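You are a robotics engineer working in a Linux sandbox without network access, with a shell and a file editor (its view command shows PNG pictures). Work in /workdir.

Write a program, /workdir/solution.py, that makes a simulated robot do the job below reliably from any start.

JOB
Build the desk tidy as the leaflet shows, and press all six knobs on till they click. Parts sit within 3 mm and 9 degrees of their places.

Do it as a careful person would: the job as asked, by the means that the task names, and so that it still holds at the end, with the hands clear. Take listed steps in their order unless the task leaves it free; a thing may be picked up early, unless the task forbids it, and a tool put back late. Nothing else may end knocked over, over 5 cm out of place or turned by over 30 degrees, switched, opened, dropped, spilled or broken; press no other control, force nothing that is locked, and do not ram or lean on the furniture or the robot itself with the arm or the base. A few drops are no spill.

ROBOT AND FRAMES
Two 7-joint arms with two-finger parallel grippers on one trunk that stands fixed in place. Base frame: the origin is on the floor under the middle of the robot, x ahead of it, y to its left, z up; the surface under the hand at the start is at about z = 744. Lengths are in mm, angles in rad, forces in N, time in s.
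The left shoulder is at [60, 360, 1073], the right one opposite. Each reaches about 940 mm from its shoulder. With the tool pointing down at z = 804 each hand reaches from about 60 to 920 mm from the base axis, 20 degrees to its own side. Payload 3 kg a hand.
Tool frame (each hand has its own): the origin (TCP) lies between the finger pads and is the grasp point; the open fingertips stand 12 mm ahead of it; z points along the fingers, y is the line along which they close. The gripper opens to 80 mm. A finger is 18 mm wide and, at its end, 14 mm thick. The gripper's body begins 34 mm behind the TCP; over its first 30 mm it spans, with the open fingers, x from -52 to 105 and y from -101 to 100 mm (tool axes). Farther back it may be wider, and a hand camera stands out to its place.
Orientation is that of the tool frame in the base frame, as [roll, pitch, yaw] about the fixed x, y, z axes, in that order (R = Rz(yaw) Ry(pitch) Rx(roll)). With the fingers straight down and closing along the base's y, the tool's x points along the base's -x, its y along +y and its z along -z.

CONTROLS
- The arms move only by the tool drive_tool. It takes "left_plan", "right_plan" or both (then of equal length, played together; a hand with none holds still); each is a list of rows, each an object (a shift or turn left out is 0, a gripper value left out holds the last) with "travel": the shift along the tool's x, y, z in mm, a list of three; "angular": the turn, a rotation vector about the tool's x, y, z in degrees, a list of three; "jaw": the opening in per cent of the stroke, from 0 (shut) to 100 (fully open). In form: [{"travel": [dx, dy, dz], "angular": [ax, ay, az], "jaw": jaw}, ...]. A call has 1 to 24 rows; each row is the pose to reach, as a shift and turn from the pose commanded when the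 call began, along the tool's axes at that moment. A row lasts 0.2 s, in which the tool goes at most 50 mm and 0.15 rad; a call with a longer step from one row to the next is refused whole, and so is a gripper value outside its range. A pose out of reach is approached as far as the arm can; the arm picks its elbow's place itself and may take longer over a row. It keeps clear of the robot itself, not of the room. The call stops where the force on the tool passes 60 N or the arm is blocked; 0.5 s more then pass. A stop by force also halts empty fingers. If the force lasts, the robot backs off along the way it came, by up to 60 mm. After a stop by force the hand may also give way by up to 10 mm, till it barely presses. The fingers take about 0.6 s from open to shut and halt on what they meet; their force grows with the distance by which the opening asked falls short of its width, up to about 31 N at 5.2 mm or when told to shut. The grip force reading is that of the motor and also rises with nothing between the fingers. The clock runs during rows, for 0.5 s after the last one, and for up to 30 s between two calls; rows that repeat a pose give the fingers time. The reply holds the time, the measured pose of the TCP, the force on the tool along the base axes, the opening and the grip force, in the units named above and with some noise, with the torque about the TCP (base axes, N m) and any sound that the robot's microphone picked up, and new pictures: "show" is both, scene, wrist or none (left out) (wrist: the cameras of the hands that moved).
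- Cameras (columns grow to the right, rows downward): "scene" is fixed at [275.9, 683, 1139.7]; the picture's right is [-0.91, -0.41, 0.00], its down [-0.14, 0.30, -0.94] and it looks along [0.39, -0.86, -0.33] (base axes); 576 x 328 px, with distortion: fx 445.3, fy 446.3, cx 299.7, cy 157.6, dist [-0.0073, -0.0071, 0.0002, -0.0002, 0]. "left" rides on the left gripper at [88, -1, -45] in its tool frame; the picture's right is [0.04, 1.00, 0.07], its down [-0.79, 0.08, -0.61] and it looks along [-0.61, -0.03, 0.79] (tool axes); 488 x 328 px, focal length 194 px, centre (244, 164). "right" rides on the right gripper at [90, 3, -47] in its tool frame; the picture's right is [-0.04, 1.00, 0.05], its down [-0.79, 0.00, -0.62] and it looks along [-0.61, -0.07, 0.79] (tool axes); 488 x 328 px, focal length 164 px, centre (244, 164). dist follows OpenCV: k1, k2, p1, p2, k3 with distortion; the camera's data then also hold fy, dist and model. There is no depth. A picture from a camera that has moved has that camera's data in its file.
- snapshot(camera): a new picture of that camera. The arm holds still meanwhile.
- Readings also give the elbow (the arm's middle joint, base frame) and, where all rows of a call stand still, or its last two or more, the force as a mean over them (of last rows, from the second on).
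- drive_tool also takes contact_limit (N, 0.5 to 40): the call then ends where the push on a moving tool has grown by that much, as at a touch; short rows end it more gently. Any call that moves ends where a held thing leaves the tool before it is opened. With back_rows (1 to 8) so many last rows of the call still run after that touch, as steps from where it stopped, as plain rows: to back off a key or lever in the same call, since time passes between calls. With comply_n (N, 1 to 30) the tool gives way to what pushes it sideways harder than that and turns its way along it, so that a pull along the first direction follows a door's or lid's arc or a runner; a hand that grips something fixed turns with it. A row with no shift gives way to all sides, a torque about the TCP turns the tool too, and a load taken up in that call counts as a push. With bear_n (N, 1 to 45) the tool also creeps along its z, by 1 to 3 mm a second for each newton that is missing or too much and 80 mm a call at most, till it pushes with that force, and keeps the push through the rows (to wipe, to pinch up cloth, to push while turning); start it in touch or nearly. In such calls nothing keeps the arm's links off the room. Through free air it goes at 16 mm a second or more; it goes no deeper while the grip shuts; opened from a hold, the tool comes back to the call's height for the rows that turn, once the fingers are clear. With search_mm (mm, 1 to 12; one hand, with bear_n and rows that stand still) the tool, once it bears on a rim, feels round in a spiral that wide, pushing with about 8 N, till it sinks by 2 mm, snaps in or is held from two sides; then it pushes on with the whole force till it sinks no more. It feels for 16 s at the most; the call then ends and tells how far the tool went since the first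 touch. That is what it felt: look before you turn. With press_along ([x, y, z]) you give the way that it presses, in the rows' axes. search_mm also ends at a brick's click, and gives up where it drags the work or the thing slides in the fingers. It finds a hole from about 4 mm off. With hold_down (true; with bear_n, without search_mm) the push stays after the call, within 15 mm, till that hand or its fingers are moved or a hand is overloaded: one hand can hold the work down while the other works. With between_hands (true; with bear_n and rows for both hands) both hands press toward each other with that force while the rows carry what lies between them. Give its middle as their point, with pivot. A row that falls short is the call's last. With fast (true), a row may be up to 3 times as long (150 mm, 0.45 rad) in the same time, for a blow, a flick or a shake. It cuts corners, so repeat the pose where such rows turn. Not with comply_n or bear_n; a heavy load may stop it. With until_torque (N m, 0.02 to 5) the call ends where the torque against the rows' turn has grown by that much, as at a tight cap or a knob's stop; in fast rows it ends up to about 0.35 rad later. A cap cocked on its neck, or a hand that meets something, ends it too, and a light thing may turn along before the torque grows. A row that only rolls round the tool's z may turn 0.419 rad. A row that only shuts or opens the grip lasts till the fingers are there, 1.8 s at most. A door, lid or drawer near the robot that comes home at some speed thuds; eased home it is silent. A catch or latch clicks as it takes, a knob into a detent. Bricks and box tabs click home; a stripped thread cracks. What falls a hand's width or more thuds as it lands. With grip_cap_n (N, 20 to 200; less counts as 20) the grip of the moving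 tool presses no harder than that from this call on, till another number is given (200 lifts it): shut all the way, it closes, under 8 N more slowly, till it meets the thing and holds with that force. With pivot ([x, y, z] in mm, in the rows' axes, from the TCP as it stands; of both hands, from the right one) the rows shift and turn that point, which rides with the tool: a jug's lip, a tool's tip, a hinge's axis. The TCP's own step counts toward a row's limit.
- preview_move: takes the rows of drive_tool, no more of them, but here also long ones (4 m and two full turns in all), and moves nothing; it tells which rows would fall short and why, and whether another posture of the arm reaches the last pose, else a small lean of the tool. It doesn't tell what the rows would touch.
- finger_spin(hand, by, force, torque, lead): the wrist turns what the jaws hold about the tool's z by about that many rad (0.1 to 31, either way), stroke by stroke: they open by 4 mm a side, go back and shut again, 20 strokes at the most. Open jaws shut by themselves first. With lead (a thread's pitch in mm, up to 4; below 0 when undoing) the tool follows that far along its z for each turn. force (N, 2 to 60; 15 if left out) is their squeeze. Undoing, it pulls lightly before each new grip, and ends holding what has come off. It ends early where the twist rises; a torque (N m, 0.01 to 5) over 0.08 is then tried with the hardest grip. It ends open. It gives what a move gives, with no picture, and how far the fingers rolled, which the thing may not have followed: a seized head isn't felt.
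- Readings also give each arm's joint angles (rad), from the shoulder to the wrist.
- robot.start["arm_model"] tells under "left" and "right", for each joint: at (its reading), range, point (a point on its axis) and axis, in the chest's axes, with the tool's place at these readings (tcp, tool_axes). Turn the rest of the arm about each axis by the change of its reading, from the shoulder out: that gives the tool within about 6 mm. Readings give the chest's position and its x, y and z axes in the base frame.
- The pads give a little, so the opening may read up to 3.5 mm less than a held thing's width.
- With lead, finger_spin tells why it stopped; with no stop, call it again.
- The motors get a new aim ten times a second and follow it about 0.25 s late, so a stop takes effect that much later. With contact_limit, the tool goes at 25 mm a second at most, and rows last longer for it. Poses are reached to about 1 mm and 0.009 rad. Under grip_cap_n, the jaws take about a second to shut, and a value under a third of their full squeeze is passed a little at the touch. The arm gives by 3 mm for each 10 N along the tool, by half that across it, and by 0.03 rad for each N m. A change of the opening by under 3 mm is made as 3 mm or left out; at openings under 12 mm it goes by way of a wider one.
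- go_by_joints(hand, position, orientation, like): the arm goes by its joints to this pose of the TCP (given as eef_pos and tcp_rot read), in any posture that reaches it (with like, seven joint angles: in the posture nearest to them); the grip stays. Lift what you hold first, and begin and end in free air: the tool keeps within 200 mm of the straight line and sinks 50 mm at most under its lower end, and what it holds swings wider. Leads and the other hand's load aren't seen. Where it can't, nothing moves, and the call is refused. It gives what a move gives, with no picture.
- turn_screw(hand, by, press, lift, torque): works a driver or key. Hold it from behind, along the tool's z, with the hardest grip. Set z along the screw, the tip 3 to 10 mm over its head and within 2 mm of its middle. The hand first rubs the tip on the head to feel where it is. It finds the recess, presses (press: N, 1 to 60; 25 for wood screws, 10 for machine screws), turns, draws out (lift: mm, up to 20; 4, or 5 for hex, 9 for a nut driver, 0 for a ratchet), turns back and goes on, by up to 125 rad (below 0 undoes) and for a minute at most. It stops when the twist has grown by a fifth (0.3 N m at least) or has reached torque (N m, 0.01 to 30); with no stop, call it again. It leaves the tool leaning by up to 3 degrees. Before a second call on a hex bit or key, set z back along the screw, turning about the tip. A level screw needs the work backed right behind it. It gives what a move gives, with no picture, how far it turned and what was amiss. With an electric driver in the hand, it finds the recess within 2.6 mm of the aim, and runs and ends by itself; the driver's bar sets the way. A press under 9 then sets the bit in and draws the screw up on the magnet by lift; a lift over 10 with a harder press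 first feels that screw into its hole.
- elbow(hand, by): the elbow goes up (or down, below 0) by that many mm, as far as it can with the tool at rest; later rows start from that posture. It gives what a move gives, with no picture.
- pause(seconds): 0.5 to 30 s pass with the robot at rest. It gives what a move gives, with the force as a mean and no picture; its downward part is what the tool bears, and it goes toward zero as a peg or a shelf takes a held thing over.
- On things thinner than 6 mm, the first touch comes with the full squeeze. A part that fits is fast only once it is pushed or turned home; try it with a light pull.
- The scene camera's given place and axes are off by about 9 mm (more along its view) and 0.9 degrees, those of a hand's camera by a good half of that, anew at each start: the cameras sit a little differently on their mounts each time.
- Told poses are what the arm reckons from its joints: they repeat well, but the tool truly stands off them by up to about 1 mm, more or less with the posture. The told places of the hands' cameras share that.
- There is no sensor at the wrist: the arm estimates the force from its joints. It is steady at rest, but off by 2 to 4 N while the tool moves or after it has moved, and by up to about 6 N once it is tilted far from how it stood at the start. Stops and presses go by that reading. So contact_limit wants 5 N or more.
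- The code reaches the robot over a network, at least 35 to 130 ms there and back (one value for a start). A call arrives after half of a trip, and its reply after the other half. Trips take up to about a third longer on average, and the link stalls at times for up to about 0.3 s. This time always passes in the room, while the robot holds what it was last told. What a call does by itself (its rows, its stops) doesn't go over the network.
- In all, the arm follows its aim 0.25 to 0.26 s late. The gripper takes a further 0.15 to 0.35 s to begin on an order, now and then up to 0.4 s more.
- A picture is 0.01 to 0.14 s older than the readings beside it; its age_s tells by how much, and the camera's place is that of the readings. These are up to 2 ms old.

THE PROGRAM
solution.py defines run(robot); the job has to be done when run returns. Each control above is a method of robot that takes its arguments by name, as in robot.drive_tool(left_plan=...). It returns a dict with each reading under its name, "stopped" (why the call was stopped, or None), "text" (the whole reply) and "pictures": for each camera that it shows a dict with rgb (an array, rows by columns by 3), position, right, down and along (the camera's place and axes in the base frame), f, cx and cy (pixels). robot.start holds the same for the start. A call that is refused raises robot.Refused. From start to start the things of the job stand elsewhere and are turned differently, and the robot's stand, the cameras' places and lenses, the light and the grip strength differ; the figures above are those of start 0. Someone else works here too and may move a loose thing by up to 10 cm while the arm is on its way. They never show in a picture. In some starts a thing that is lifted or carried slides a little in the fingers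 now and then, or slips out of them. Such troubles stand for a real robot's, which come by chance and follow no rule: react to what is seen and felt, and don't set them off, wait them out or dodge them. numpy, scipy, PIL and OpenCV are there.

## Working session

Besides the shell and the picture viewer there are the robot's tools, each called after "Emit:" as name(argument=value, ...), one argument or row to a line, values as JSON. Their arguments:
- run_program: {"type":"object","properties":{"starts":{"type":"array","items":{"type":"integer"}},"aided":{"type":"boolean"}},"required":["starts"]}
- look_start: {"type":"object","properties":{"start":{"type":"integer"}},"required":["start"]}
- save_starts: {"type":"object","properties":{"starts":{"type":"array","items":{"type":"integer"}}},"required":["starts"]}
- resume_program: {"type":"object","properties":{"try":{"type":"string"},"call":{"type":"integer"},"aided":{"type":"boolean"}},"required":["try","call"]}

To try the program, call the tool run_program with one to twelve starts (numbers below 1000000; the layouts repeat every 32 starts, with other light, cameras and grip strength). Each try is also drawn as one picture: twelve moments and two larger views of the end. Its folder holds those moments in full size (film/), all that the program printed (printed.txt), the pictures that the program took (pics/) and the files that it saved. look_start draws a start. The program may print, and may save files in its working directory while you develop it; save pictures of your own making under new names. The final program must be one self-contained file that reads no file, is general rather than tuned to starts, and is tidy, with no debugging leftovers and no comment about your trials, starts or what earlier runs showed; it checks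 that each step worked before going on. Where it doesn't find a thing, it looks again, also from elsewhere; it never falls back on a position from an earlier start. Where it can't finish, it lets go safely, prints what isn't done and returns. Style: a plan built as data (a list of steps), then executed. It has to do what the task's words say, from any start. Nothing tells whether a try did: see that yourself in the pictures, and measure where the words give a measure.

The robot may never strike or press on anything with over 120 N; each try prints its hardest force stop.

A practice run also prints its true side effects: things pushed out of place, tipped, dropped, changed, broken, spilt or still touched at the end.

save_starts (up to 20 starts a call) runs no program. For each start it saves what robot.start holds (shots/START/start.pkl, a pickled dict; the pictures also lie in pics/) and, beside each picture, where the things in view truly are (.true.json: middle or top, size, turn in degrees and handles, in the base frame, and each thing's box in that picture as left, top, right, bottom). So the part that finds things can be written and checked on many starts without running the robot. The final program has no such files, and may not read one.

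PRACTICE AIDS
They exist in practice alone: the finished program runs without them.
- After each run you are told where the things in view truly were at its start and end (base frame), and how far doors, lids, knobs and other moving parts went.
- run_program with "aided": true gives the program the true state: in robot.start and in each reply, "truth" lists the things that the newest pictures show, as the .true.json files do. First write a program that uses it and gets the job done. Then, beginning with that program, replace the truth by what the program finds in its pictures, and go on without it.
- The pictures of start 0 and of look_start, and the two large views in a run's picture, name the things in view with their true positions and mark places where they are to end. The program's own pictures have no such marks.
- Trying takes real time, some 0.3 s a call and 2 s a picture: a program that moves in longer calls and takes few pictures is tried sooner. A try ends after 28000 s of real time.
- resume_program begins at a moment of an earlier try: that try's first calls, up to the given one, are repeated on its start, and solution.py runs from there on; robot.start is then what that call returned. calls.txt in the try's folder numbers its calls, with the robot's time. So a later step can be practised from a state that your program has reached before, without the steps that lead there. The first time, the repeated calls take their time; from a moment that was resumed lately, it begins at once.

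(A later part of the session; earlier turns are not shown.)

Emit:
run_program(
  starts=[33],
  aided=true,
)

```text
start 33: the program ran to its end; ended at 49 s after 45 calls; force stops 0; side effects: none; picture: runs/006_start33/film.png
truly, at the start (base frame, mm): grooved post middle [439.0, 46.0, 782.0], turned 79.0 degrees; grooved post middle [465.0, 269.0, 791.0], turned -8.0 degrees; grooved post middle [667.0, 286.0, 791.0], turned -120.0 degrees; grooved post middle [564.0, -299.0, 791.0], turned 102.0 degrees; grooved post middle [437.0, -148.0, 755.0], turned -84.0 degrees; grooved post middle [743.0, -256.0, 791.0], turned -101.0 degrees; teal tidy panel middle [550.0, 169.0, 793.0], turned 96.0 degrees; teal tidy panel middle [587.0, -186.0, 793.0], turned -84.0 degrees; yellow tidy panel middle [606.0, 175.0, 792.0], turned -84.0 degrees; yellow tidy panel middle [662.0, 181.0, 792.0], turned -84.0 degrees; orange tidy panel middle [531.0, -192.0, 786.0], turned -84.0 degrees; purple divider middle [643.0, -180.0, 785.0], turned -84.0 degrees; pink tidy panel middle [494.0, 163.0, 778.0], turned -84.0 degrees; pink tidy panel middle [699.0, -174.0, 778.0], turned 96.0 degrees; raspberry knob middle [435.0, 1.0, 752.0], turned 54.0 degrees; raspberry knob middle [415.0, 113.0, 752.0], turned 55.0 degrees
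truly, at the end (base frame, mm): grooved post middle [439.0, 46.0, 782.0], turned 79.0 degrees; grooved post middle [465.0, 269.0, 791.0], turned -8.0 degrees; grooved post middle [667.0, 286.0, 791.0], turned -120.0 degrees; grooved post middle [564.0, -299.0, 791.0], turned 102.0 degrees; grooved post middle [437.0, -148.0, 755.0], turned -84.0 degrees; grooved post middle [743.0, -256.0, 791.0], turned -101.0 degrees; teal tidy panel middle [550.0, 169.0, 793.0], turned 96.0 degrees; teal tidy panel middle [587.0, -186.0, 793.0], turned -84.0 degrees; yellow tidy panel middle [606.0, 175.0, 792.0], turned -84.0 degrees; yellow tidy panel middle [662.0, 181.0, 792.0], turned -84.0 degrees; orange tidy panel middle [531.0, -192.0, 786.0], turned -84.0 degrees; purple divider middle [643.0, -180.0, 785.0], turned -84.0 degrees; pink tidy panel middle [494.0, 163.0, 778.0], turned -84.0 degrees; pink tidy panel middle [699.0, -174.0, 778.0], turned 96.0 degrees; raspberry knob middle [435.0, 1.0, 752.0], turned 54.0 degrees; raspberry knob middle [415.0, 113.0, 752.0], turned 55.0 degrees
-3 [-0.2 -0.3 -0.3] [0. 0. 9.] [-1.1, 0.9, 1.1] 42.4 None
z-3 [ 0.1 -0.5  0.2] [0. 0. 9.] [-0.1, 0.4, 0.7] 43.5 None
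z-3 [-0.3 -0.3 -0.1] [0. 0. 9.] [0.1, 0.3, 1.7] 44.7 None
z-28 [-0.4 -0.3 -0.1] [0. 0. 9.] [-1.4, -0.3, 0.6] 46.7 None
z-28 [-0.3 -0.2 -0.5] [0. 0. 9.] [-2.2, -1.0, -0.1] 48.6 None
, 0.0, -3.133]
left_ft_force: [-2.2, -1.0, -0.1]
left_ft_torque: [0.02, -0.04, 0.18]
left_finger_gap: 79.9
left_grasp_force: 0.0
left_joint angles: [0.429, 1.019, 0.164, 0.986, -0.152, 1.148, 0.586]
left_elbow: [337.9, 218.1, 1169.1]
right_eef_pos: [349.5, -479.4, 1049.8]
right_tcp_rot: [-3.142, 0.0, 3.142]
right_ft_force: [0.4, -2.0, -1.1]
right_ft_torque: [0.41, 0.21, 0.08]
right_finger_gap: 79.9
right_grasp_force: 0.0
right_joint angles: [-0.11, -0.768, -0.271, 2.791, -0.208, 1.11, -0.211]
right_elbow: [-104.0, -364.0, 1355.2]
left joints allow a turn about the tool's z of: [4.363, -1.571]
chest position: [-0.2, -0.1, 1073.1]
chest axes: [[1.0, 0.0, 0.0], [0.0, 1.0, 0.0], [0.0, 0.0, 1.0]]
```

```bash
cd /workdir; head -44 runs/*start33/printed.txt
```

```text
arrive [ 0.8  0.5 -0.3] [ 4.  2. -1.] [-1.8, -0.4, 0.6] 5.1 None
still [ 0.4 -0.1 -0.5] [-0. -0.  1.] [-1.9, 0.2, 0.3] 5.8 None
still [ 0.4  0.1 -0.5] [-0. -0.  1.] [-2.0, 0.2, 0.2] 6.6 None
pause [ 0.4  0.1 -0.5] [-0. -0.  1.] [-1.8, 0.4, 0.4] 8.1 None
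fix [0.  0.2 0.6] [-0. -0.  1.] [-1.9, 0.9, 0.2] 8.9 None
fix [ 0.2  0.  -0.6] [-0. -0.  1.] [-1.2, 0.3, 0.2] 9.6 None
fix [-0.5 -0.7  0.4] [-0.  0. -2.] [-1.1, 0.0, -0.2] 10.4 None
fix [0.1 0.6 0.4] [-0. -0.  1.] [-1.1, 0.6, 0.3] 11.2 None
fix [ 0.1  0.8 -0.6] [-0. -0.  1.] [-1.1, -0.7, 0.7] 11.9 None
y+.2 [ 0.1  0.6 -0.5] [-0.  0. -2.] [-1.1, -0.6, 0.9] 12.7 None
y+.2 [ 0.1  0.4 -0.5] [-0.  0. -2.] [-1.1, -0.7, 0.7] 13.4 None
y+.2 [ 0.1  0.2 -0.5] [-0.  0. -2.] [-1.1, -0.7, 0.9] 14.2 None
y+.2 [ 0.1  0.  -0.5] [-0. -0.  1.] [-0.8, -0.7, 0.8] 14.9 None
y+.2 [ 0.1 -0.2 -0.5] [-0. -0.  1.] [-0.9, -0.6, 0.7] 15.7 None
y+.2 [ 0.1 -0.4 -0.5] [-0.  0. -2.] [-0.8, -0.7, 0.9] 16.4 None
z-3 [-0.4 -0.1  0.1] [-0.  0. -2.] [-0.3, 0.9, 0.0] 17.6 None
z-3 [-0.4  0.2 -0.4] [-0. -0.  1.] [0.2, -1.2, 0.9] 18.8 None
z-3 [-0.3  0.1 -0.1] [-0. -0.  1.] [0.5, -0.4, 0.7] 19.9 None
z-3 [-0.2  0.3 -0.8] [-0. -0.  1.] [-2.0, -0.3, 1.4] 21.1 None
z-3 [ 0.   0.2 -0.3] [-0. -0.  1.] [-1.7, 0.5, 1.2] 22.2 None
z-28 [ 0.5  0.3 -0.2] [-0. -0.  1.] [-1.7, -0.7, 1.0] 24.2 None
z-28 [ 0.   0.1 -0.7] [-0.  0. -2.] [-1.5, -0.3, 0.3] 26.2 None
arrive [0.5 1.  0. ] [2. 3. 1.] [-0.6, -0.3, 0.2] 27.5 None
still [0.4 0.6 0.2] [ 1. -0. -1.] [-0.5, -0.1, -0.5] 28.3 None
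still [0.4 0.5 0.3] [ 1. -0. -1.] [-0.5, -0.2, -0.5] 29.1 None
pause [0.4 0.6 0.2] [ 1. -0. -1.] [-0.4, 0.1, -0.7] 30.6 None
fix [-0.6 -0.2  0.2] [ 1. -0. -1.] [-0.4, 0.4, -0.5] 31.4 None
fix [-0.5 -0.2  0.3] [ 1. -0. -1.] [-0.1, 0.5, -0.5] 32.1 None
fix [ 0.9 -0.3 -0.8] [ 1. -0. -1.] [-2.0, 0.3, 0.0] 32.9 None
fix [0.4 0.7 0.3] [ 1. -0. -1.] [-2.1, 0.4, -0.1] 33.6 None
fix [-0.6 -0.1  0.1] [0. 0. 9.] [-1.3, 1.2, -0.2] 34.4 None
y+.2 [-0.6 -0.2  0.2] [0. 0. 9.] [-1.3, 1.0, -0.2] 35.1 None
y+.2 [-0.6 -0.4  0.2] [0. 0. 9.] [-1.2, 1.0, -0.2] 35.9 None
y+.2 [-0.6 -0.6  0.2] [0. 0. 9.] [-1.1, 0.9, -0.2] 36.6 None
y+.2 [-0.6 -0.8  0.2] [0. 0. 9.] [-1.2, 1.1, 0.1] 37.4 None
y+.2 [-0.6 -1.   0.2] [0. 0. 9.] [-1.5, 1.0, 0.0] 38.2 None
y+.2 [-0.4 -0.3 -0.4] [0. 0. 9.] [-0.8, 0.4, -0.2] 38.9 None
z-3 [-0.3 -0.2 -0.6] [0. 0. 9.] [-1.6, -0.2, -0.1] 40.1 None
z-3 [-0.3 -0.3  0.1] [0. 0. 9.] [-1.7, -0.4, -0.2] 41.2 None
z-3 [-0.2 -0.3 -0.3] [0. 0. 9.] [-1.1, 0.9, 1.1] 42.4 None
z-3 [ 0.1 -0.5  0.2] [0. 0. 9.] [-0.1, 0.4, 0.7] 43.5 None
z-3 [-0.3 -0.3 -0.1] [0. 0. 9.] [0.1, 0.3, 1.7] 44.7 None
z-28 [-0.4 -0.3 -0.1] [0. 0. 9.] [-1.4, -0.3, 0.6] 46.7 None
z-28 [-0.3 -0.2 -0.5] [0. 0. 9.] [-2.2, -1.0, -0.1] 48.6 None
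```

```bash
cd /workdir; mkdir -p src
cat > src/10_geometry.py <<'E'
"""Builds the desk tidy: six posts, eight panels and six knobs, in the leaflet's order.

The hand cameras are calibrated on the kit itself, every part is located by fitting its
edges in the pictures, and each grasp is chosen by checking reach and clearance.
Lengths are in mm, poses are 4x4 matrices in the robot's base frame.
"""
import itertools
from dataclasses import dataclass, field

import cv2
import numpy as np
from scipy import ndimage
from scipy.spatial import ConvexHull
from scipy.spatial.transform import Rotation

# ---------------------------------------------------------------- poses and boxes

X, Y, Z = np.eye(3)
HANDS = ("left", "right")
SIDE = {"left": 1, "right": -1}
OTHER = {"left": "right", "right": "left"}


class Trouble(Exception):
    """A step did not work out; the message says what was seen or felt."""


def shift(x=0.0, y=0.0, z=0.0):
    pose = np.eye(4)
    pose[:3, 3] = x, y, z
    return pose


def motion(travel, rotation):
    """The pose with this shift and this rotation vector (rad)."""
    pose = shift(*travel)
    pose[:3, :3] = cv2.Rodrigues(np.asarray(rotation, float))[0]
    return pose


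def turn(axis, degrees):
    return motion((0, 0, 0), np.asarray(axis) * np.radians(degrees))


def inverse(pose):
    result = np.eye(4)
    result[:3, :3] = pose[:3, :3].T
    result[:3, 3] = -pose[:3, 3] @ pose[:3, :3]
    return result


def moved(pose, points):
    return np.asarray(points, float) @ pose[:3, :3].T + pose[:3, 3]


def nudged(pose, change):
    """The pose shifted by change[:3] and turned by change[3:6] about its origin, in base axes."""
    result = motion(pose[:3, 3] + change[:3], change[3:6])
    result[:3, :3] = result[:3, :3] @ pose[:3, :3]
    return result


def rotation_of(pose):
    return Rotation.from_matrix(pose[:3, :3]).as_rotvec()


def difference(goal, pose):
    """The change that nudges pose to goal."""
    return np.r_[goal[:3, 3] - pose[:3, 3], rotation_of(goal @ inverse(pose))]


def length(vectors):
    return np.sqrt(np.square(vectors).sum(-1))


def unit(vectors):
    vectors = np.asarray(vectors, float)
    return vectors / (length(vectors)[..., None] + 1e-12)


def cross(a, b):
    return np.array([a[1] * b[2] - a[2] * b[1], a[2] * b[0] - a[0] * b[2], a[0] * b[1] - a[1] * b[0]])


def degrees_between(a, b):
    return np.degrees(np.arccos(np.clip(unit(a) @ unit(b), -1, 1)))


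def along(position, axis):
    """A pose with its z on this axis and its y level."""
    z = unit(axis)
    y = unit(cross(Z, z)) if abs(z[2]) < 0.9999 else Y
    pose = shift(*position)
    pose[:3, :3] = np.c_[unit(cross(y, z)), cross(z, unit(cross(y, z))), z]
    return pose


def box(xs, ys, zs, pose=np.eye(4)):
    """An oriented box as five rows: its middle, its three axes and its half sizes."""
    spans = np.array([xs, ys, zs], float)
    return np.vstack([moved(pose, spans.mean(1)), pose[:3, :3].T, np.ptp(spans, axis=1) / 2])


def moved_boxes(pose, boxes):
    result = np.array(boxes, float).reshape(-1, 5, 3)
    result[:, :4] = result[:, :4] @ pose[:3, :3].T
    result[:, 0] += pose[:3, 3]
    return result


def corners(one_box):
    signs = np.array(list(itertools.product((-1, 1), repeat=3)))
    return one_box[0] + (signs * one_box[4]) @ one_box[1:4]


def clearance(first, second, enough=30.0):
    """The least gap between two sets of boxes, by separating axes; below 0 they overlap."""
    if not len(first) or not len(second):
        return enough
    spread = [np.einsum("nij,ni->nj", abs(b[:, 1:4]), b[:, 4]) for b in (first, second)]
    apart = abs(first[:, None, 0] - second[None, :, 0]) - spread[0][:, None] - spread[1][None]
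    i, j = np.nonzero(apart.max(2) < enough)
    if not len(i):
        return enough
    a, b = first[i], second[j]
    skew = np.cross(a[:, 1:4, None], b[:, None, 1:4]).reshape(-1, 9, 3) + 1e-6 * Z
    axes = np.concatenate([a[:, 1:4], b[:, 1:4], unit(skew), unit(a[:, :1] - b[:, :1] + 1e-6)], 1)
    gaps = abs(axes @ (a[:, 0] - b[:, 0])[:, :, None])
    for boxes in (a, b):
        gaps -= abs(axes @ boxes[:, 1:4].transpose(0, 2, 1)) @ boxes[:, 4, :, None]
    return min(enough, gaps.max(1).min())


E
cat > src/20_shapes.py <<'E'
# ---------------------------------------------------------------- the kit's shapes
# Sizes are those of a kit of scale 1. The kit's frame lies in the middle of the mat's top,
# with x toward the leaflet. A panel's frame lies in the middle of its lower edge, with y
# across its faces; those of a post and a knob lie in their middles, with z along the hole.

MAT_X, MAT_Y, MAT_THICKNESS = 145.0, 329.0, 10.5
BASE_X, BASE_TOP, PITCH = 50.0, 10.0, 70.0
ROD_SHOULDER, ROD_TIP = 90.0, 102.0
RODS = [(BASE_X + i * PITCH / 2, j * PITCH) for i in (1, -1) for j in (0, 1, -1)]
RACK_Y, RACK_TOP, RACK_FLOOR = 190.0, 15.0, 3.0
RACK_SLOTS = [(x, y) for y in (RACK_Y, -RACK_Y) for x in (-90, -30, 30, 90)]
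POST_WIDTH, POST_LENGTH = 22.0, 79.6
KNOB_WIDTH, KNOB_HEIGHT = 22.0, 17.0
KNOB_PROFILE = [(11.0, -8.5), (11.0, 2.5), (9.5, 6.0), (5.5, 8.5)]
PANEL_THICKNESS = 4.0
LEAFLET_FOOT, LEAFLET_HALF_WIDTH, LEAFLET_LEAN = 185.0, 215.0, 35.0


def arched(side, middle):
    arch = [(28 * t, middle - (middle - side) * t * t) for t in np.linspace(1, -1, 7)]
    return [(-28, 0), (28, 0)] + arch


PANEL_OUTLINES = {
    "teal": arched(70, 76),
    "yellow": [(-28, 0), (28, 0), (28, 74), (-28, 44)],
    "orange": arched(57, 62),
    "pink": arched(40, 46),
    "purple": [(-18, 0), (18, 0), (18, 8), (30, 8), (30, 52), (22, 60), (-22, 60), (-30, 52),
               (-30, 8), (-18, 8)],
}


class Shape:
    """Points on a body's edges, the convex solids that hide things, and boxes for clearance.

    A row of `marks` holds a point, the edge's direction, the normals of its two faces, and
    the widths of these faces followed by 1 where the edge shows only as an outline.
    """

    def __init__(self, marks=(), solids=(), boxes=()):
        self.marks = np.array(marks, float).reshape(-1, 5, 3)
        self.solids = [np.array(solid, float) for solid in solids]
        self.boxes = np.array(boxes, float).reshape(-1, 5, 3)
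        self.planes = [np.unique(ConvexHull(s).equations.round(5), axis=0) for s in self.solids]

    def __add__(self, other):
        return Shape(np.r_[self.marks, other.marks], self.solids + other.solids,
                     np.r_[self.boxes, other.boxes])

    def placed(self, pose):
        return Shape(moved_boxes(pose, self.marks), [moved(pose, s) for s in self.solids],
                     moved_boxes(pose, self.boxes))

    def scaled(self, scale):
        factors = np.array([scale, 1, 1, 1, scale])[:, None]
        return Shape(self.marks * factors, [s * scale for s in self.solids], self.boxes * factors)

    def hides(self, eye, points):
        """Which of the points this shape hides from the eye, all in the shape's frame."""
        hidden = np.zeros(len(points), bool)
        rays = unit(eye - points)
        for solid, planes in zip(self.solids, self.planes):
            middle = solid.mean(0)
            miss = np.square(eye - middle).sum() - np.square(rays @ (eye - middle))
            near = np.flatnonzero(miss < np.square(solid - middle).sum(1).max())
            if len(near):
                slope = rays[near] @ planes[:, :3].T + 1e-9
                reach = -(points[near] @ planes[:, :3].T + planes[:, 3] + 0.1) / slope
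                enter = np.where(slope < 0, reach, 0).max(1).clip(0.5)
                leave = np.where(slope > 0, reach, np.inf).min(1)
                hidden[near] |= enter < np.minimum(leave, length(eye - points[near]))
        return hidden


def edge(start, end, normals, widths, spacing, outline_only=False):
    start, end = np.array(start, float), np.array(end, float)
    count = max(1, int(length(end - start) / spacing) - 1)
    return [[start + (end - start) * (i + 1) / (count + 1), unit(end - start), *normals,
             (*widths, outline_only)] for i in range(count)]


def prism_marks(outline, low, high, spacing, foot=True):
    """Edge points of an upright prism over an anticlockwise outline."""
    ring = np.c_[np.array(outline, float), np.zeros(len(outline))]
    sides = np.roll(ring, -1, 0) - ring
    normals, widths = unit(np.cross(sides, Z)), length(sides)
    marks = []
    for i, corner in enumerate(ring):
        for height, normal in [(high, Z), (low, -Z)][:1 + foot]:
            marks += edge(corner + height * Z, corner + sides[i] + height * Z, (normals[i], normal),
                          (high - low, 20), spacing)
        if cross(normals[i - 1], normals[i])[2] > 0.5 and high - low > spacing:
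            marks += edge(corner + low * Z, corner + high * Z, (normals[i - 1], normals[i]),
                          (widths[i - 1], widths[i]), 1.5 * spacing)
    return marks


def block(xs, ys, zs, spacing=None, foot=True):
    """A cuboid; with no spacing it only hides things and stands in the way."""
    outline = [(xs[0], ys[0]), (xs[1], ys[0]), (xs[1], ys[1]), (xs[0], ys[1])]
    marks = prism_marks(outline, *zs, spacing, foot) if spacing else []
    return Shape(marks, [corners(box(xs, ys, zs))], [box(xs, ys, zs)])


def around(middle, half):
    return middle - half, middle + half


def post_shape():
    half, lip, floor, bore, end = POST_WIDTH / 2, 2.6, 6.5, 3.5, POST_LENGTH / 2
    side = [(half, -half), (half, -lip), (floor, -lip), (floor, lip), (half, lip)]
    quarters = [turn(Z, 90 * i) for i in range(4)]
    outline = np.vstack([side @ quarter[:2, :2].T for quarter in quarters])
    mouth = Shape(block(around(0, bore), around(0, bore), (end - 1, end), 2, False).marks)
    mouth.marks[:, 2] = Z
    solids = [corners(box((lip, half), (lip, half), (-end, end), quarter)) for quarter in quarters]
    solids.append(corners(box(around(0, floor), around(0, floor), (-end, end))))
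    body = Shape(prism_marks(outline, -end, end, 2.5), solids,
                 [box(around(0, half), around(0, half), (-end, end))])
    return body + mouth + mouth.placed(turn(X, 180))


def panel_shape(outline):
    half = PANEL_THICKNESS / 2
    ring = np.array(outline, float)
    solid = [(x, y, z) for x, y in ring for z in (-half, half)]
    top = ring[ring[:, 1] > 20][::-1]
    cuts = np.linspace(ring[:, 0].min(), ring[:, 0].max(), 5)
    boxes = [box(span, (0, np.interp(span, *top.T).max()), (-half, half)) for span in zip(cuts, cuts[1:])]
    return Shape(prism_marks(ring, -half, half, 2.5), [solid], boxes).placed(turn(X, 90))


def knob_shape():
    angles = np.linspace(0, 2 * np.pi, 12, endpoint=False)
    solid = [(r * np.cos(a), r * np.sin(a), z) for r, z in KNOB_PROFILE for a in angles]
    half = KNOB_WIDTH / 2
    boxes = [box(around(0, half), around(0, 0.42 * half), around(0, KNOB_HEIGHT / 2), turn(Z, a))
             for a in (0, 45, 90, 135)]
    return Shape([], [solid], boxes)


def mat_shape():
    """The mat with its two racks and its pegs."""
    shape = block(around(0, MAT_X), around(0, MAT_Y), (-MAT_THICKNESS, 0), 12, False)
    for side in (1, -1):
        shape += block(around(0, 104), around(side * RACK_Y, 36), (0, RACK_TOP), 8)
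        for x in (-75, 0, 75):
            shape += block(around(x, 2.5), around(side * 284, 2.5), (0, 13))
    return shape


def base_shape():
    """The tidy's base with its slot and its six rods."""
    shape = block(around(BASE_X, 57), around(0, 92), (0, BASE_TOP), 5, False)
    slot = block(around(BASE_X, 2.5), around(-PITCH / 2, 19), (BASE_TOP - 1, BASE_TOP), 3, False).marks
    slot[:, 2] = Z
    shape += Shape(slot, [], [box(around(BASE_X, 63), around(0, 98), (0, 7))])
    for x, y in RODS:
        rod = block(around(x, 3), around(y, 3), (BASE_TOP, ROD_TIP), 2.5, False)
        shape += Shape(rod.marks[rod.marks[:, 0, 2] < ROD_SHOULDER - 1], rod.solids, rod.boxes)
    return shape


FINGER = (block((-9, 9), (0, 14), (-8, 12)) + block((-10, 10), (7, 21), (-15, -8))
          + block((-11, 11), (11, 27), (-35, -15)))
WRIST = np.array([
    box((-21, 21), (-102, 102), (-100, -34)),
    box((-32, 32), (-102, 102), (-115, -75)),
    box((-53, -20), (-18, 18), (-82, -44)),
    box((-46, 46), (-46, 46), (-260, -100)),
    box((-85, 0), (0, 85), (-150, -105)),
])
CAMERA_BODY = np.array([box((-14, 14), (-14, 14), (-31, -2))])


@dataclass(eq=False)
class Thing:
    kind: str
    shape: Shape
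    pose: np.ndarray
    fitted: bool = False

    @property
    def position(self):
        return self.pose[:3, 3]

    @property
    def boxes(self):
        return moved_boxes(self.pose, self.shape.boxes)


E
cat > src/30_fit.py <<'E'
# ---------------------------------------------------------------- fitting shapes to pictures


@dataclass(eq=False)
class Lens:
    """How a hand camera truly sits against its told place, and its true over its told focal length."""
    error: np.ndarray = field(default_factory=lambda: np.eye(4))
    zoom: float = 1.0


class View:
    """One picture of a hand camera, with the fingers that stand in it."""

    def __init__(self, picture, hand, lens, tool, gap):
        self.hand, self.lens, self.tool = hand, lens, tool
        self.told = shift(*picture["position"])
        axes = np.c_[picture["right"], picture["down"], picture["along"]]
        self.told[:3, :3] = Rotation.from_matrix(axes).as_matrix()
        self.inner = np.array([[picture["f"], 0, picture["cx"] - 0.5],
                               [0, picture.get("fy", picture["f"]), picture["cy"] - 0.5], [0, 0, 1]])
        self.rgb = np.asarray(picture["rgb"], np.float32)
        if picture.get("dist") is not None:
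            self.rgb = cv2.undistort(self.rgb, self.inner, np.asarray(picture["dist"], float))
        self.fingers = [Thing("finger", FINGER, tool @ turn(Z, a) @ shift(y=gap / 2 - 1, z=1)) for a in (0, 180)]

    @property
    def camera(self):
        return self.told @ self.lens.error

    def matrix(self, camera=None, zoom=None):
        """The 3x4 projection, with the calibrated camera or a trial one."""
        camera = self.camera if camera is None else camera
        zoom = zoom or self.lens.zoom
        return (self.inner * [zoom, zoom, 1]) @ inverse(camera)[:3]

    def shows(self, points, things=()):
        """Which points lie in the picture and behind neither the things nor the fingers."""
        pixels, depth = project(self.matrix(), points)
        seen = (depth > 20) & (pixels > 3).all(1) & (pixels < np.array(self.rgb.shape[1::-1]) - 4).all(1)
        eye = self.camera[:3, 3]
        for thing in [*self.fingers, *things]:
            back = inverse(thing.pose)
            seen[seen] = ~thing.shape.hides(moved(back, eye), moved(back, points[seen]))
        return seen


def project(matrix, points):
    rays = points @ matrix[:, :3].T + matrix[:, 3]
    return rays[..., :2] / np.maximum(rays[..., 2:], 1e-3), rays[..., 2]


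def sample(image, pixels, outside=0.0, smooth=cv2.INTER_LINEAR):
    """The image's values at a two-dimensional array of pixel places."""
    return cv2.remap(image, pixels.astype(np.float32), None, smooth, borderValue=(outside,) * 4)


def knob_outline(eye, scale):
    """Points and directions of a knob's outline as seen from the eye, in the knob's frame."""
    angles = np.linspace(0, 2 * np.pi, 40, endpoint=False)
    cloud = scale * np.vstack([np.c_[r * np.cos(angles), r * np.sin(angles), np.full(40, z)]
                               for r, z in KNOB_PROFILE])
    seen = moved(inverse(along(eye, -eye)), cloud)
    flat = seen[:, :2] / seen[:, 2:]
    ring = ConvexHull(flat).vertices
    ring = np.r_[ring, ring[0]]
    run = np.r_[0, np.cumsum(length(np.diff(flat[ring], axis=0)))]
    stations = (np.arange(40) + 0.5) / 40 * run[-1]
    points = np.array([np.interp(stations, run, cloud[ring, k]) for k in range(3)]).T
    return points, unit(np.diff(cloud[ring], axis=0))[np.searchsorted(run, stations) - 1]


def visible_marks(view, thing, others):
    """The thing's edge points and directions (in its own frame) that the view shows cleanly."""
    eye = moved(inverse(thing.pose), view.camera[:3, 3])
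    if thing.kind == "knob":
        points, directions = knob_outline(eye, 2 * thing.shape.boxes[0, 4, 2] / KNOB_HEIGHT)
    else:
        marks = thing.shape.marks
        rays = eye - marks[:, 0]
        facing = np.einsum("nij,nj->ni", marks[:, 2:4], unit(rays))
        breadth = facing * marks[:, 4, :2] * (view.inner[0, 0] / length(rays))[:, None]
        keep = (facing > 0.02).any(1) & ~((breadth > 0.3) & (breadth < 1.8)).any(1)
        keep[keep] = ~thing.shape.hides(eye, marks[keep, 0])
        points, directions = marks[keep, 0], marks[keep, 1]
    seen = view.shows(moved(thing.pose, points), [other for other in others if other is not thing])
    return points[seen], directions[seen]


def find_edges(view, matrix, points, directions, radius):
    """For each edge point: the nearby edge in the picture, its normal, and its contrast."""
    pixels = project(matrix, points)[0]
    tangents = unit(project(matrix, points + 0.5 * directions)[0] - pixels)
    normals = tangents[:, ::-1] * [1, -1]
    offsets = np.arange(-radius - 1, radius + 1.01, 0.5)
    line = pixels[:, None] + offsets[:, None] * normals[:, None]
    profile = sum(sample(view.rgb, line + k * tangents[:, None], smooth=cv2.INTER_CUBIC) for k in (-1, 0, 1)) / 3
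    slope = length(profile[:, 2:] - profile[:, :-2])
    before, here, after = slope[:, :-2], slope[:, 1:-1], slope[:, 2:]
    offsets = offsets[2:-2]
    merit = ((here >= before) & (here > after)) * here * np.exp(-1.5 * np.square(offsets / radius))
    best = np.arange(len(points)), merit.argmax(1)
    bend = np.minimum(before[best] - 2 * here[best] + after[best], -1e-6)
    found = offsets[best[1]] + np.clip(0.25 * (before[best] - after[best]) / bend, -0.25, 0.25)
    return pixels + found[:, None] * normals, normals, here[best] * (merit[best] > 0)


@dataclass
class Fit:
    values: np.ndarray
    spread: np.ndarray
    agreement: float
    count: int


def fit_edges(sights, model, sigmas, radii):
    """Finds the values for which model(values), one projection for each sight, meets the pictures.

    A sight is (view, points, directions); sigmas say how far each value may be from zero,
    and radii how many pixels around each edge are searched in each round.
    """
    sigmas = np.asarray(sigmas, float)
    values, steps = np.zeros(len(sigmas)), np.diag(sigmas * 1e-3)
    used = [i for i, sight in enumerate(sights) if len(sight[1])]
    normal, agreeing = np.diag(sigmas ** -2.0), 0
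    for radius in radii:
        matrices = np.array(model(values))
        edges = {i: find_edges(sights[i][0], matrices[i], *sights[i][1:], radius) for i in used}
        slopes = np.array([(np.array(model(values + step)) - matrices) / step.sum() for step in steps])
        for tolerance in (radius / 2, radius / 3, radius / 5):
            normal, pull, agreeing = np.diag(sigmas ** -2.0), -values / sigmas ** 2, 0
            matrices = model(values)
            for i in used:
                points, (targets, normals, contrast) = sights[i][1], edges[i]
                pixels, depth = project(matrices[i], points)
                miss = ((pixels - targets) * normals).sum(1)
                weight = np.clip((contrast - 3) / 15, 0, 1) / np.square(1 + np.square(miss / tolerance) / 2) * 4
                by_ray = np.c_[normals, -(normals * pixels).sum(1)] / depth[:, None]
                by_matrix = by_ray[:, :, None] * np.c_[points, np.ones(len(points))][:, None]
                jacobian = by_matrix.reshape(-1, 12) @ slopes[:, i].reshape(-1, 12).T
                normal += jacobian.T @ (jacobian * weight[:, None])
                pull -= jacobian.T @ (weight * miss)
                agreeing += (np.clip((contrast - 3) / 6, 0, 1) * (abs(miss) < 0.7)).sum()
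            values = values + np.linalg.solve(normal, pull)
    count = sum(len(sight[1]) for sight in sights)
    return Fit(values, np.sqrt(np.diag(np.linalg.inv(normal))), agreeing / max(count, 1), count)


def fit_thing(thing, views, others, sigmas, radii=(3, 2, 1.5)):
    """Moves the thing, along and about its own axes, to where the views show it."""
    start = thing.pose
    sights = [(view, *visible_marks(view, thing, others)) for view in views]
    matrices = np.array([view.matrix() @ start for view in views]).reshape(-1, 3, 4)
    fit = fit_edges(sights, lambda v: matrices @ motion(v[:3], v[3:]), sigmas, radii)
    thing.pose = start @ motion(fit.values[:3], fit.values[3:])
    return fit


E
cat > build.py <<'E'
import glob,sys
fs=sorted(glob.glob('/workdir/src/[0-9]*.py'))
src=''.join(open(f).read() for f in fs)
for f in sys.argv[1:]: src+='\n\n'+open(f).read()
open('/workdir/solution.py','w').write(src.rstrip()+'\n'); compile(src,'solution.py','exec')
E
cat > dev.py <<'E'
import glob,pickle,sys,time
for _f in sorted(glob.glob('/workdir/src/[0-9]*.py')): exec(compile(open(_f).read(),_f,'exec'))
np.set_printoptions(precision=2,suppress=True,linewidth=200)
def draw(view,things,k=3,others=None,crop=None,col=(255,0,0)):
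    im=cv2.resize(view.rgb.clip(0,255).astype('u1'),None,fx=k,fy=k,interpolation=cv2.INTER_CUBIC); A=[]
    for t in things:
        p,d=visible_marks(view,t,things if others is None else others)
        for u in project(view.matrix()@t.pose,p)[0]:
            q=np.round((u+.5)*k-.5).astype(int); cv2.circle(im,tuple(q),1 if k>2 else 0,col if t.kind not in('knob','pink','orange') else (0,255,0),-1); A.append(q)
    if crop:
        c=((project(view.matrix(),things[0].boxes[:,0].mean(0)[None])[0][0]+.5)*k); im=cv2.getRectSubPix(im,(crop,crop),tuple(np.round(c).clip(-3000,3000)+.5))
    return im[::-1,::-1,::-1].copy()
def grid(L,cols,f='/workdir/v/a.png'):
    L=list(L)
    while len(L)%cols: L.append(L[0]*0)
    cv2.imwrite(f,np.vstack([np.hstack(L[i:i+cols]) for i in range(0,len(L),cols)]))
E
cat > m3.py <<'E'
from dev import *
S=pickle.load(open('runs/005_start1/shots.pkl','rb')); MT=pickle.load(open('c1/mount.pkl','rb')); st=pickle.load(open('shots/1/start.pkl','rb'))
lens={h:Lens(motion(MT[h][:3],MT[h][3:])) for h in HANDS}
mount={}
for h in HANDS:
    T=shift(*st[h+'_eef_pos']); T[:3,:3]=Rotation.from_euler('xyz',st[h+'_tcp_rot']).as_matrix(); mount[h]=inverse(T)@View(st['pictures'][h],h,lens[h],T,80).told
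V=[]
for c,r in S:
    v=View(r['pictures'][c],c,lens[c],np.eye(4),80); V.append(View(r['pictures'][c],c,lens[c],v.told@inverse(mount[c]),80))
U=[V[i] for i in list(range(24))+list(range(29,50))]
K=shift(596.5,-5.5,754)@turn(Z,6); s=.9395
for it in range(2):
    mat=Thing('mat',mat_shape().scaled(s),K); base=Thing('base',base_shape().scaled(s),K)
    sights=[(v,*visible_marks(v,t,[mat,base])) for v in U for t in (mat,base)]
    def model(x):
        k=K@motion(x[:3],x[3:6])@np.diag([1+x[6]]*3+[1]); b=k@motion([x[7],x[8],x[9]],[0,0,x[10]]); out=[]
        for i,v in enumerate(U):
            e=x[11:18] if v.hand=='left' else x[18:25]
            M=v.matrix(nudged(v.camera@motion(e[:3],e[3:6]),x[25+6*i:31+6*i]),v.lens.zoom+e[6]); out+=[M@k,M@b]
        return out
    t=time.time()
    f=fit_edges(sights,model,[5,5,5,.002,.002,.02,.02,1,1,1,.01]+[5,5,5,.01,.01,.01,.005]*2+[.4,.4,.4,.001,.001,.001]*len(U),(2,1.5,1.5))
    x=f.values; print(time.time()-t,f.agreement,f.count,x[:3],x[3:7]*1000,'base',x[7:10],x[10]*1000)
    K=K@motion(x[:3],x[3:6]); s*=1+x[6]
    for h,e in (('left',x[11:18]),('right',x[18:25])):
        lens[h].error=lens[h].error@motion(e[:3],e[3:6]); lens[h].zoom+=e[6]; print(h,lens[h].error[:3,3],np.degrees(rotation_of(lens[h].error)),lens[h].zoom, (mount[h]@lens[h].error)[:3,3])
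    print(K[:3,3],s,f.spread[:25])
N=x[25:].reshape(-1,6); print((N*[1,1,1,1e3,1e3,1e3])[::2])
for v,n in zip(U,N): v.told=nudged(v.camera,n)@inverse(v.lens.error)
pickle.dump((V,K,s,mount),open('c1/cal.pkl','wb'))
mat=Thing('mat',mat_shape().scaled(s),K); base=Thing('base',base_shape().scaled(s),K@motion([x[7],x[8],x[9]],[0,0,x[10]]))
grid([draw(V[i],[mat,base],4)[200:900,400:1500] for i in (3,36)],2)
E
python3 m3.py
```

```text
1.5711169242858887 0.90829337 18634 [-0.05  0.44  0.9 ] [ 1.01 -0.57 -0.88  0.36] base [ 0.2  -0.04  1.28] 0.3739659181122717
left [-0.44 -1.36 -6.35] [-0.3   0.07 -0.46] 0.9928279965764094 [ 92.82   2.74 -48.99]
right [3.36 5.83 5.04] [0.15 0.27 0.16] 0.9948586458741383 [ 83.45   5.   -42.42]
[596.41  -5.07 754.9 ] 0.939839363269583 [0.09 0.09 0.28 0.   0.   0.   0.   0.03 0.03 0.03 0.   0.12 0.13 0.39 0.   0.   0.   0.   0.12 0.14 0.38 0.   0.   0.   0.  ]
1.6724166870117188 0.908596 18679 [ 0.01 -0.    0.02] [-0.02  0.02 -0.16 -0.  ] base [ 0.21 -0.03  1.28] 0.48055619308081
left [-0.43 -1.35 -6.38] [-0.3   0.07 -0.46] 0.9927794057982107 [ 92.82   2.75 -49.01]
right [3.36 5.84 5.06] [0.15 0.27 0.16] 0.9946906412010221 [ 83.43   5.   -42.4 ]
[596.41  -5.07 754.92] 0.9398357165052676 [0.09 0.09 0.28 0.   0.   0.   0.   0.03 0.02 0.03 0.   0.12 0.13 0.39 0.   0.   0.   0.   0.12 0.14 0.38 0.   0.   0.   0.  ]
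[[-0.35  0.1   0.1  -0.17 -0.27 -0.63]
 [-0.17  0.06  0.27 -0.03  0.15 -0.07]
 [-0.22  0.24  0.09 -0.79  0.26  0.19]
 [ 0.02 -0.22  0.    0.41  0.6   0.92]
 [-0.17 -0.1   0.27  0.84  0.75  0.67]
 [-0.1   0.03  0.08  0.12  0.53 -0.12]
 [ 0.29  0.08  0.01  0.65 -0.41 -0.76]
 [-0.08  0.08  0.3   0.27 -0.95  0.22]
 [-0.31  0.11  0.48  0.39 -0.01  1.33]
 [ 0.44 -0.01 -0.19  0.37  0.41  0.21]
 [-0.16  0.18 -0.07 -0.31 -0.82  0.24]
 [ 0.06 -0.14 -0.1   0.61 -0.43 -0.01]
 [-0.45  0.1   0.03  0.59 -0.06 -0.33]
 [ 0.04 -0.01 -0.17  1.48  0.47  0.29]
 [-0.08  0.16  0.14 -0.41  0.9  -0.61]
 [ 0.08  0.03 -0.26  1.47  0.14  1.22]
 [ 0.16  0.08  0.4   0.64 -0.26  0.  ]
 [ 0.25  0.21  0.17 -0.54  0.17 -0.83]
 [-0.06 -0.11 -0.13 -0.92  0.2  -0.07]
 [-0.23 -0.1   0.15 -0.42 -0.49 -0.3 ]
 [ 0.15  0.1  -0.33 -0.52 -0.4   0.22]
 [ 0.31 -0.01  0.15 -0.65  0.61 -0.63]
 [ 0.23 -0.33 -0.31 -1.56 -0.12  0.22]]
```

View /workdir/v/a.png

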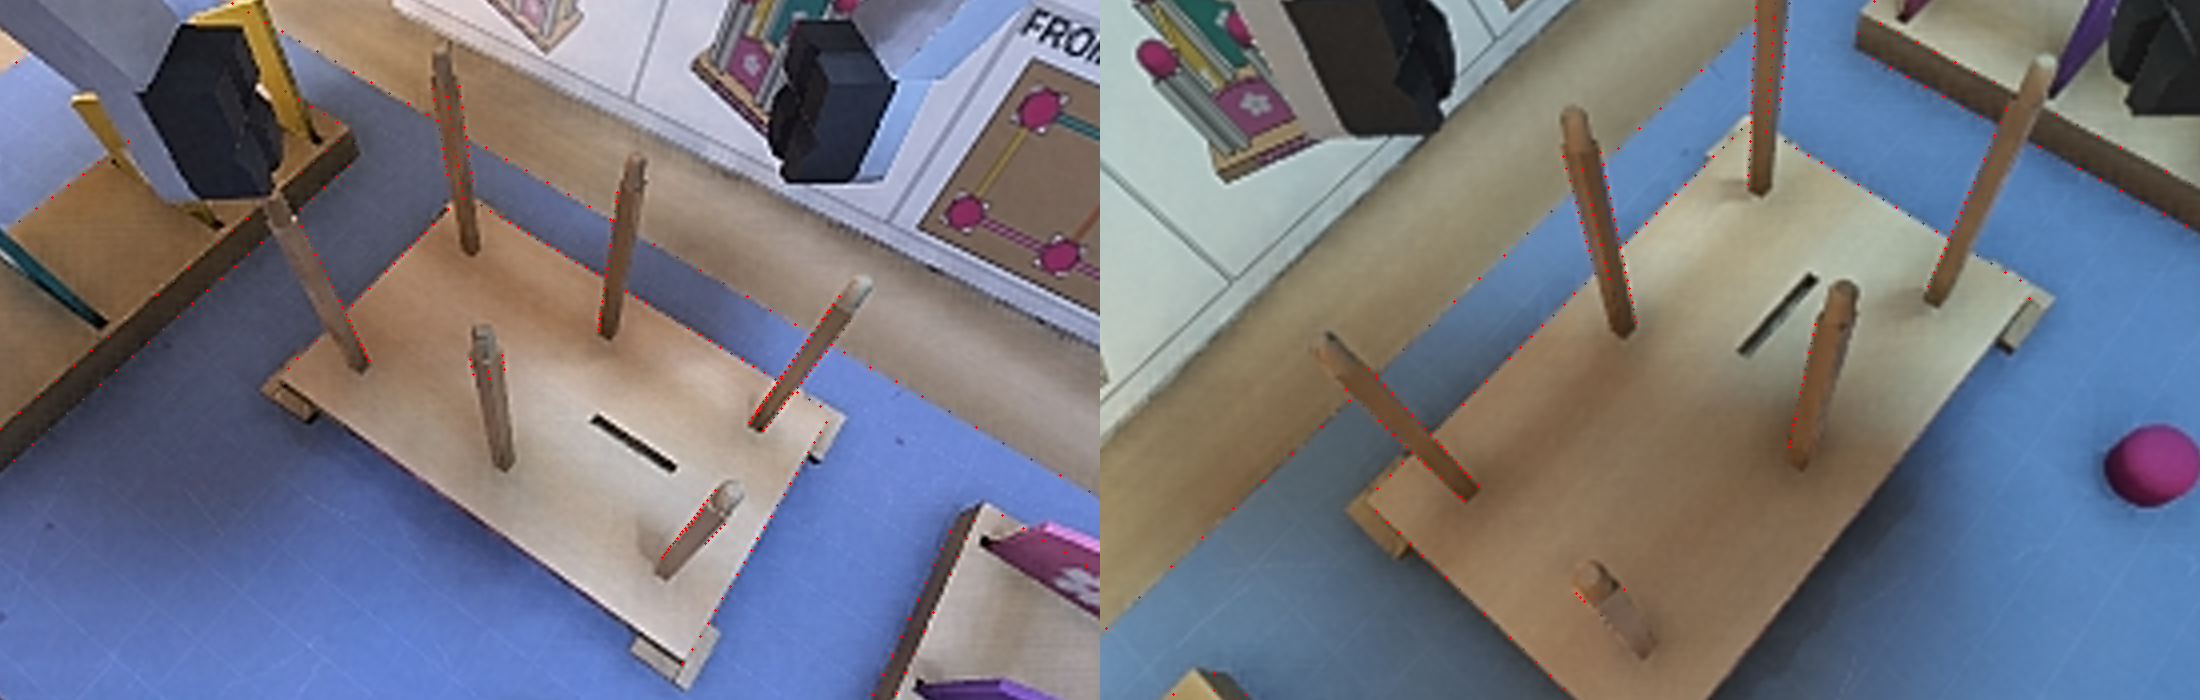

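```bash
cd /workdir; cat > m4.py <<'E'
from dev import *
from scipy.optimize import least_squares
V,K,s,mount=pickle.load(open('c1/cal.pkl','rb'))
S=pickle.load(open('runs/005_start1/shots.pkl','rb'))
idx=list(range(24))+list(range(29,50))
mat=Thing('mat',mat_shape().scaled(s),K); base=Thing('base',base_shape().scaled(s),K@shift(.2,0,1.3))
names='matx maty rackx racky rackz basex basey basez rod pitch slotx sloty bx by byaw'.split()
O=[]
for n,i in enumerate(idx):
    v=V[i]
    for t in (mat,base):
        p,d=visible_marks(v,t,[mat,base])
        if not len(p): continue
        tg,nr,c=find_edges(v,v.matrix()@t.pose,p,d,1.5); q=p/s; B=np.zeros((len(p),len(names),3)); sg=np.sign(q); a=abs(q); I=lambda x,y:abs(x-y)<.01
        if t is mat:
            B[:,0,0]=I(a[:,0],145)*sg[:,0]; B[:,1,1]=I(a[:,1],329)*sg[:,1]; B[:,2,0]=I(a[:,0],104)*sg[:,0]; B[:,3,1]=I(abs(a[:,1]-190),36)*sg[:,1]*np.sign(a[:,1]-190); B[:,4,2]=I(q[:,2],15)
        else:
            top=I(q[:,2],10); B[:,5,0]=I(abs(q[:,0]-50),57)*np.sign(q[:,0]-50); B[:,6,1]=I(a[:,1],92)*sg[:,1]; B[:,7,2]=top
            R=np.array(RODS); r=R[length(q[:,None,:2]-R).argmin(1)]; rod=q[:,2]>10.5
            B[:,8,:2]=rod[:,None]*np.sign(q[:,:2]-r); B[:,9,:2]=rod[:,None]*(r-[50,0])/70
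            B[:,10,0]=top*I(abs(q[:,0]-50),2.5)*np.sign(q[:,0]-50); B[:,11,1]=top*I(abs(q[:,1]+35),19)*np.sign(q[:,1]+35)
            B[:,12,0]=1;B[:,13,1]=1;B[:,14,0]=-q[:,1]/1000;B[:,14,1]=(q[:,0]-50)/1000
        k=c>10; O.append((np.full(k.sum(),n),q[k],B[k],tg[k],nr[k]))
N,Q,B,TG,NR=[np.concatenate(z) for z in zip(*O)]
told=[View(S[i][1]['pictures'][S[i][0]],'',None,np.eye(4),80).told for i in idx]
def res(x,zs,nn):
    P=moved(K@motion(x[:3],x[3:6]),(Q+np.einsum('nkj,k->nj',B,x[21:36]))*(s+x[6])); M=[]
    for n,i in enumerate(idx):
        e=x[7:14] if V[i].hand=='left' else x[14:21]; C=told[n]@V[i].lens.error@motion(e[:3],e[3:6])
        if nn: C=nudged(C,x[36+6*n:42+6*n]*[1,1,1,.002,.002,.002])
        M.append(V[i].matrix(C,1+e[6]))
    r=np.einsum('nij,nj->ni',np.array(M)[N],np.c_[P,np.ones(len(P))]); e=((r[:,:2]/r[:,2:]-TG)*NR).sum(1)
    return np.r_[np.sign(e)*np.sqrt(np.log1p((e/.3)**2))*.3,x[[13,20]]/zs,x[36:]/.3]
for zs,nn in ((1e-5,0),(.01,0),(1e-5,1),(.01,1)):
    o=least_squares(res,np.zeros(36+nn*6*len(idx)),args=(zs,nn),x_scale='jac',max_nfev=12); x=o.x
    print(round(o.cost,1),'K',x[:3],x[3:6]*1e3,s+x[6],'L',x[7:10],x[13].round(4),'R',x[14:17],x[20].round(4)); print('  ',dict(zip(names,x[21:36].round(2).tolist())))
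E
python3 m4.py
```

```text
398.7 K [ 0.16 -0.02 -0.46] [-0.51 -0.34  0.34] 0.9393567872249503 L [ 0.12 -0.15 -1.36] -0.0 R [ 0.25 -0.1  -0.87] 0.0
   {'matx': -0.47, 'maty': 0.08, 'rackx': 0.71, 'racky': -0.06, 'rackz': 0.71, 'basex': -0.08, 'basey': -0.06, 'basez': 1.76, 'rod': -0.12, 'pitch': -0.05, 'slotx': -0.31, 'sloty': -0.4, 'bx': 0.11, 'by': -0.03, 'byaw': -0.34}
393.7 K [ 0.17 -0.01 -0.45] [-0.59 -0.37  0.25] 0.9393086992313008 L [ 0.11 -0.1  -0.9 ] -0.002 R [ 0.24 -0.2  -1.58] 0.0033
   {'matx': -0.48, 'maty': 0.06, 'rackx': 0.72, 'racky': -0.07, 'rackz': 0.7, 'basex': -0.07, 'basey': -0.05, 'basez': 1.73, 'rod': -0.12, 'pitch': -0.04, 'slotx': -0.31, 'sloty': -0.4, 'bx': 0.1, 'by': -0.04, 'byaw': -0.39}
293.5 K [ 0.16 -0.01 -0.3 ] [-0.2  -0.07  0.37] 0.9393880766608127 L [ 0.07 -0.12 -1.4 ] -0.0 R [ 0.04  0.02 -1.01] 0.0
   {'matx': -0.54, 'maty': 0.12, 'rackx': 0.72, 'racky': -0.03, 'rackz': 0.64, 'basex': -0.07, 'basey': -0.03, 'basez': 1.66, 'rod': -0.13, 'pitch': -0.04, 'slotx': -0.31, 'sloty': -0.43, 'bx': 0.08, 'by': -0.02, 'byaw': 0.0}
293.0 K [ 0.16 -0.01 -0.31] [-0.22 -0.08  0.32] 0.939361664991426 L [ 0.07 -0.11 -1.23] -0.0007 R [ 0.03 -0.02 -1.26] 0.0012
   {'matx': -0.54, 'maty': 0.13, 'rackx': 0.72, 'racky': -0.03, 'rackz': 0.64, 'basex': -0.07, 'basey': -0.04, 'basez': 1.67, 'rod': -0.13, 'pitch': -0.03, 'slotx': -0.31, 'sloty': -0.43, 'bx': 0.08, 'by': -0.02, 'byaw': -0.01}
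```

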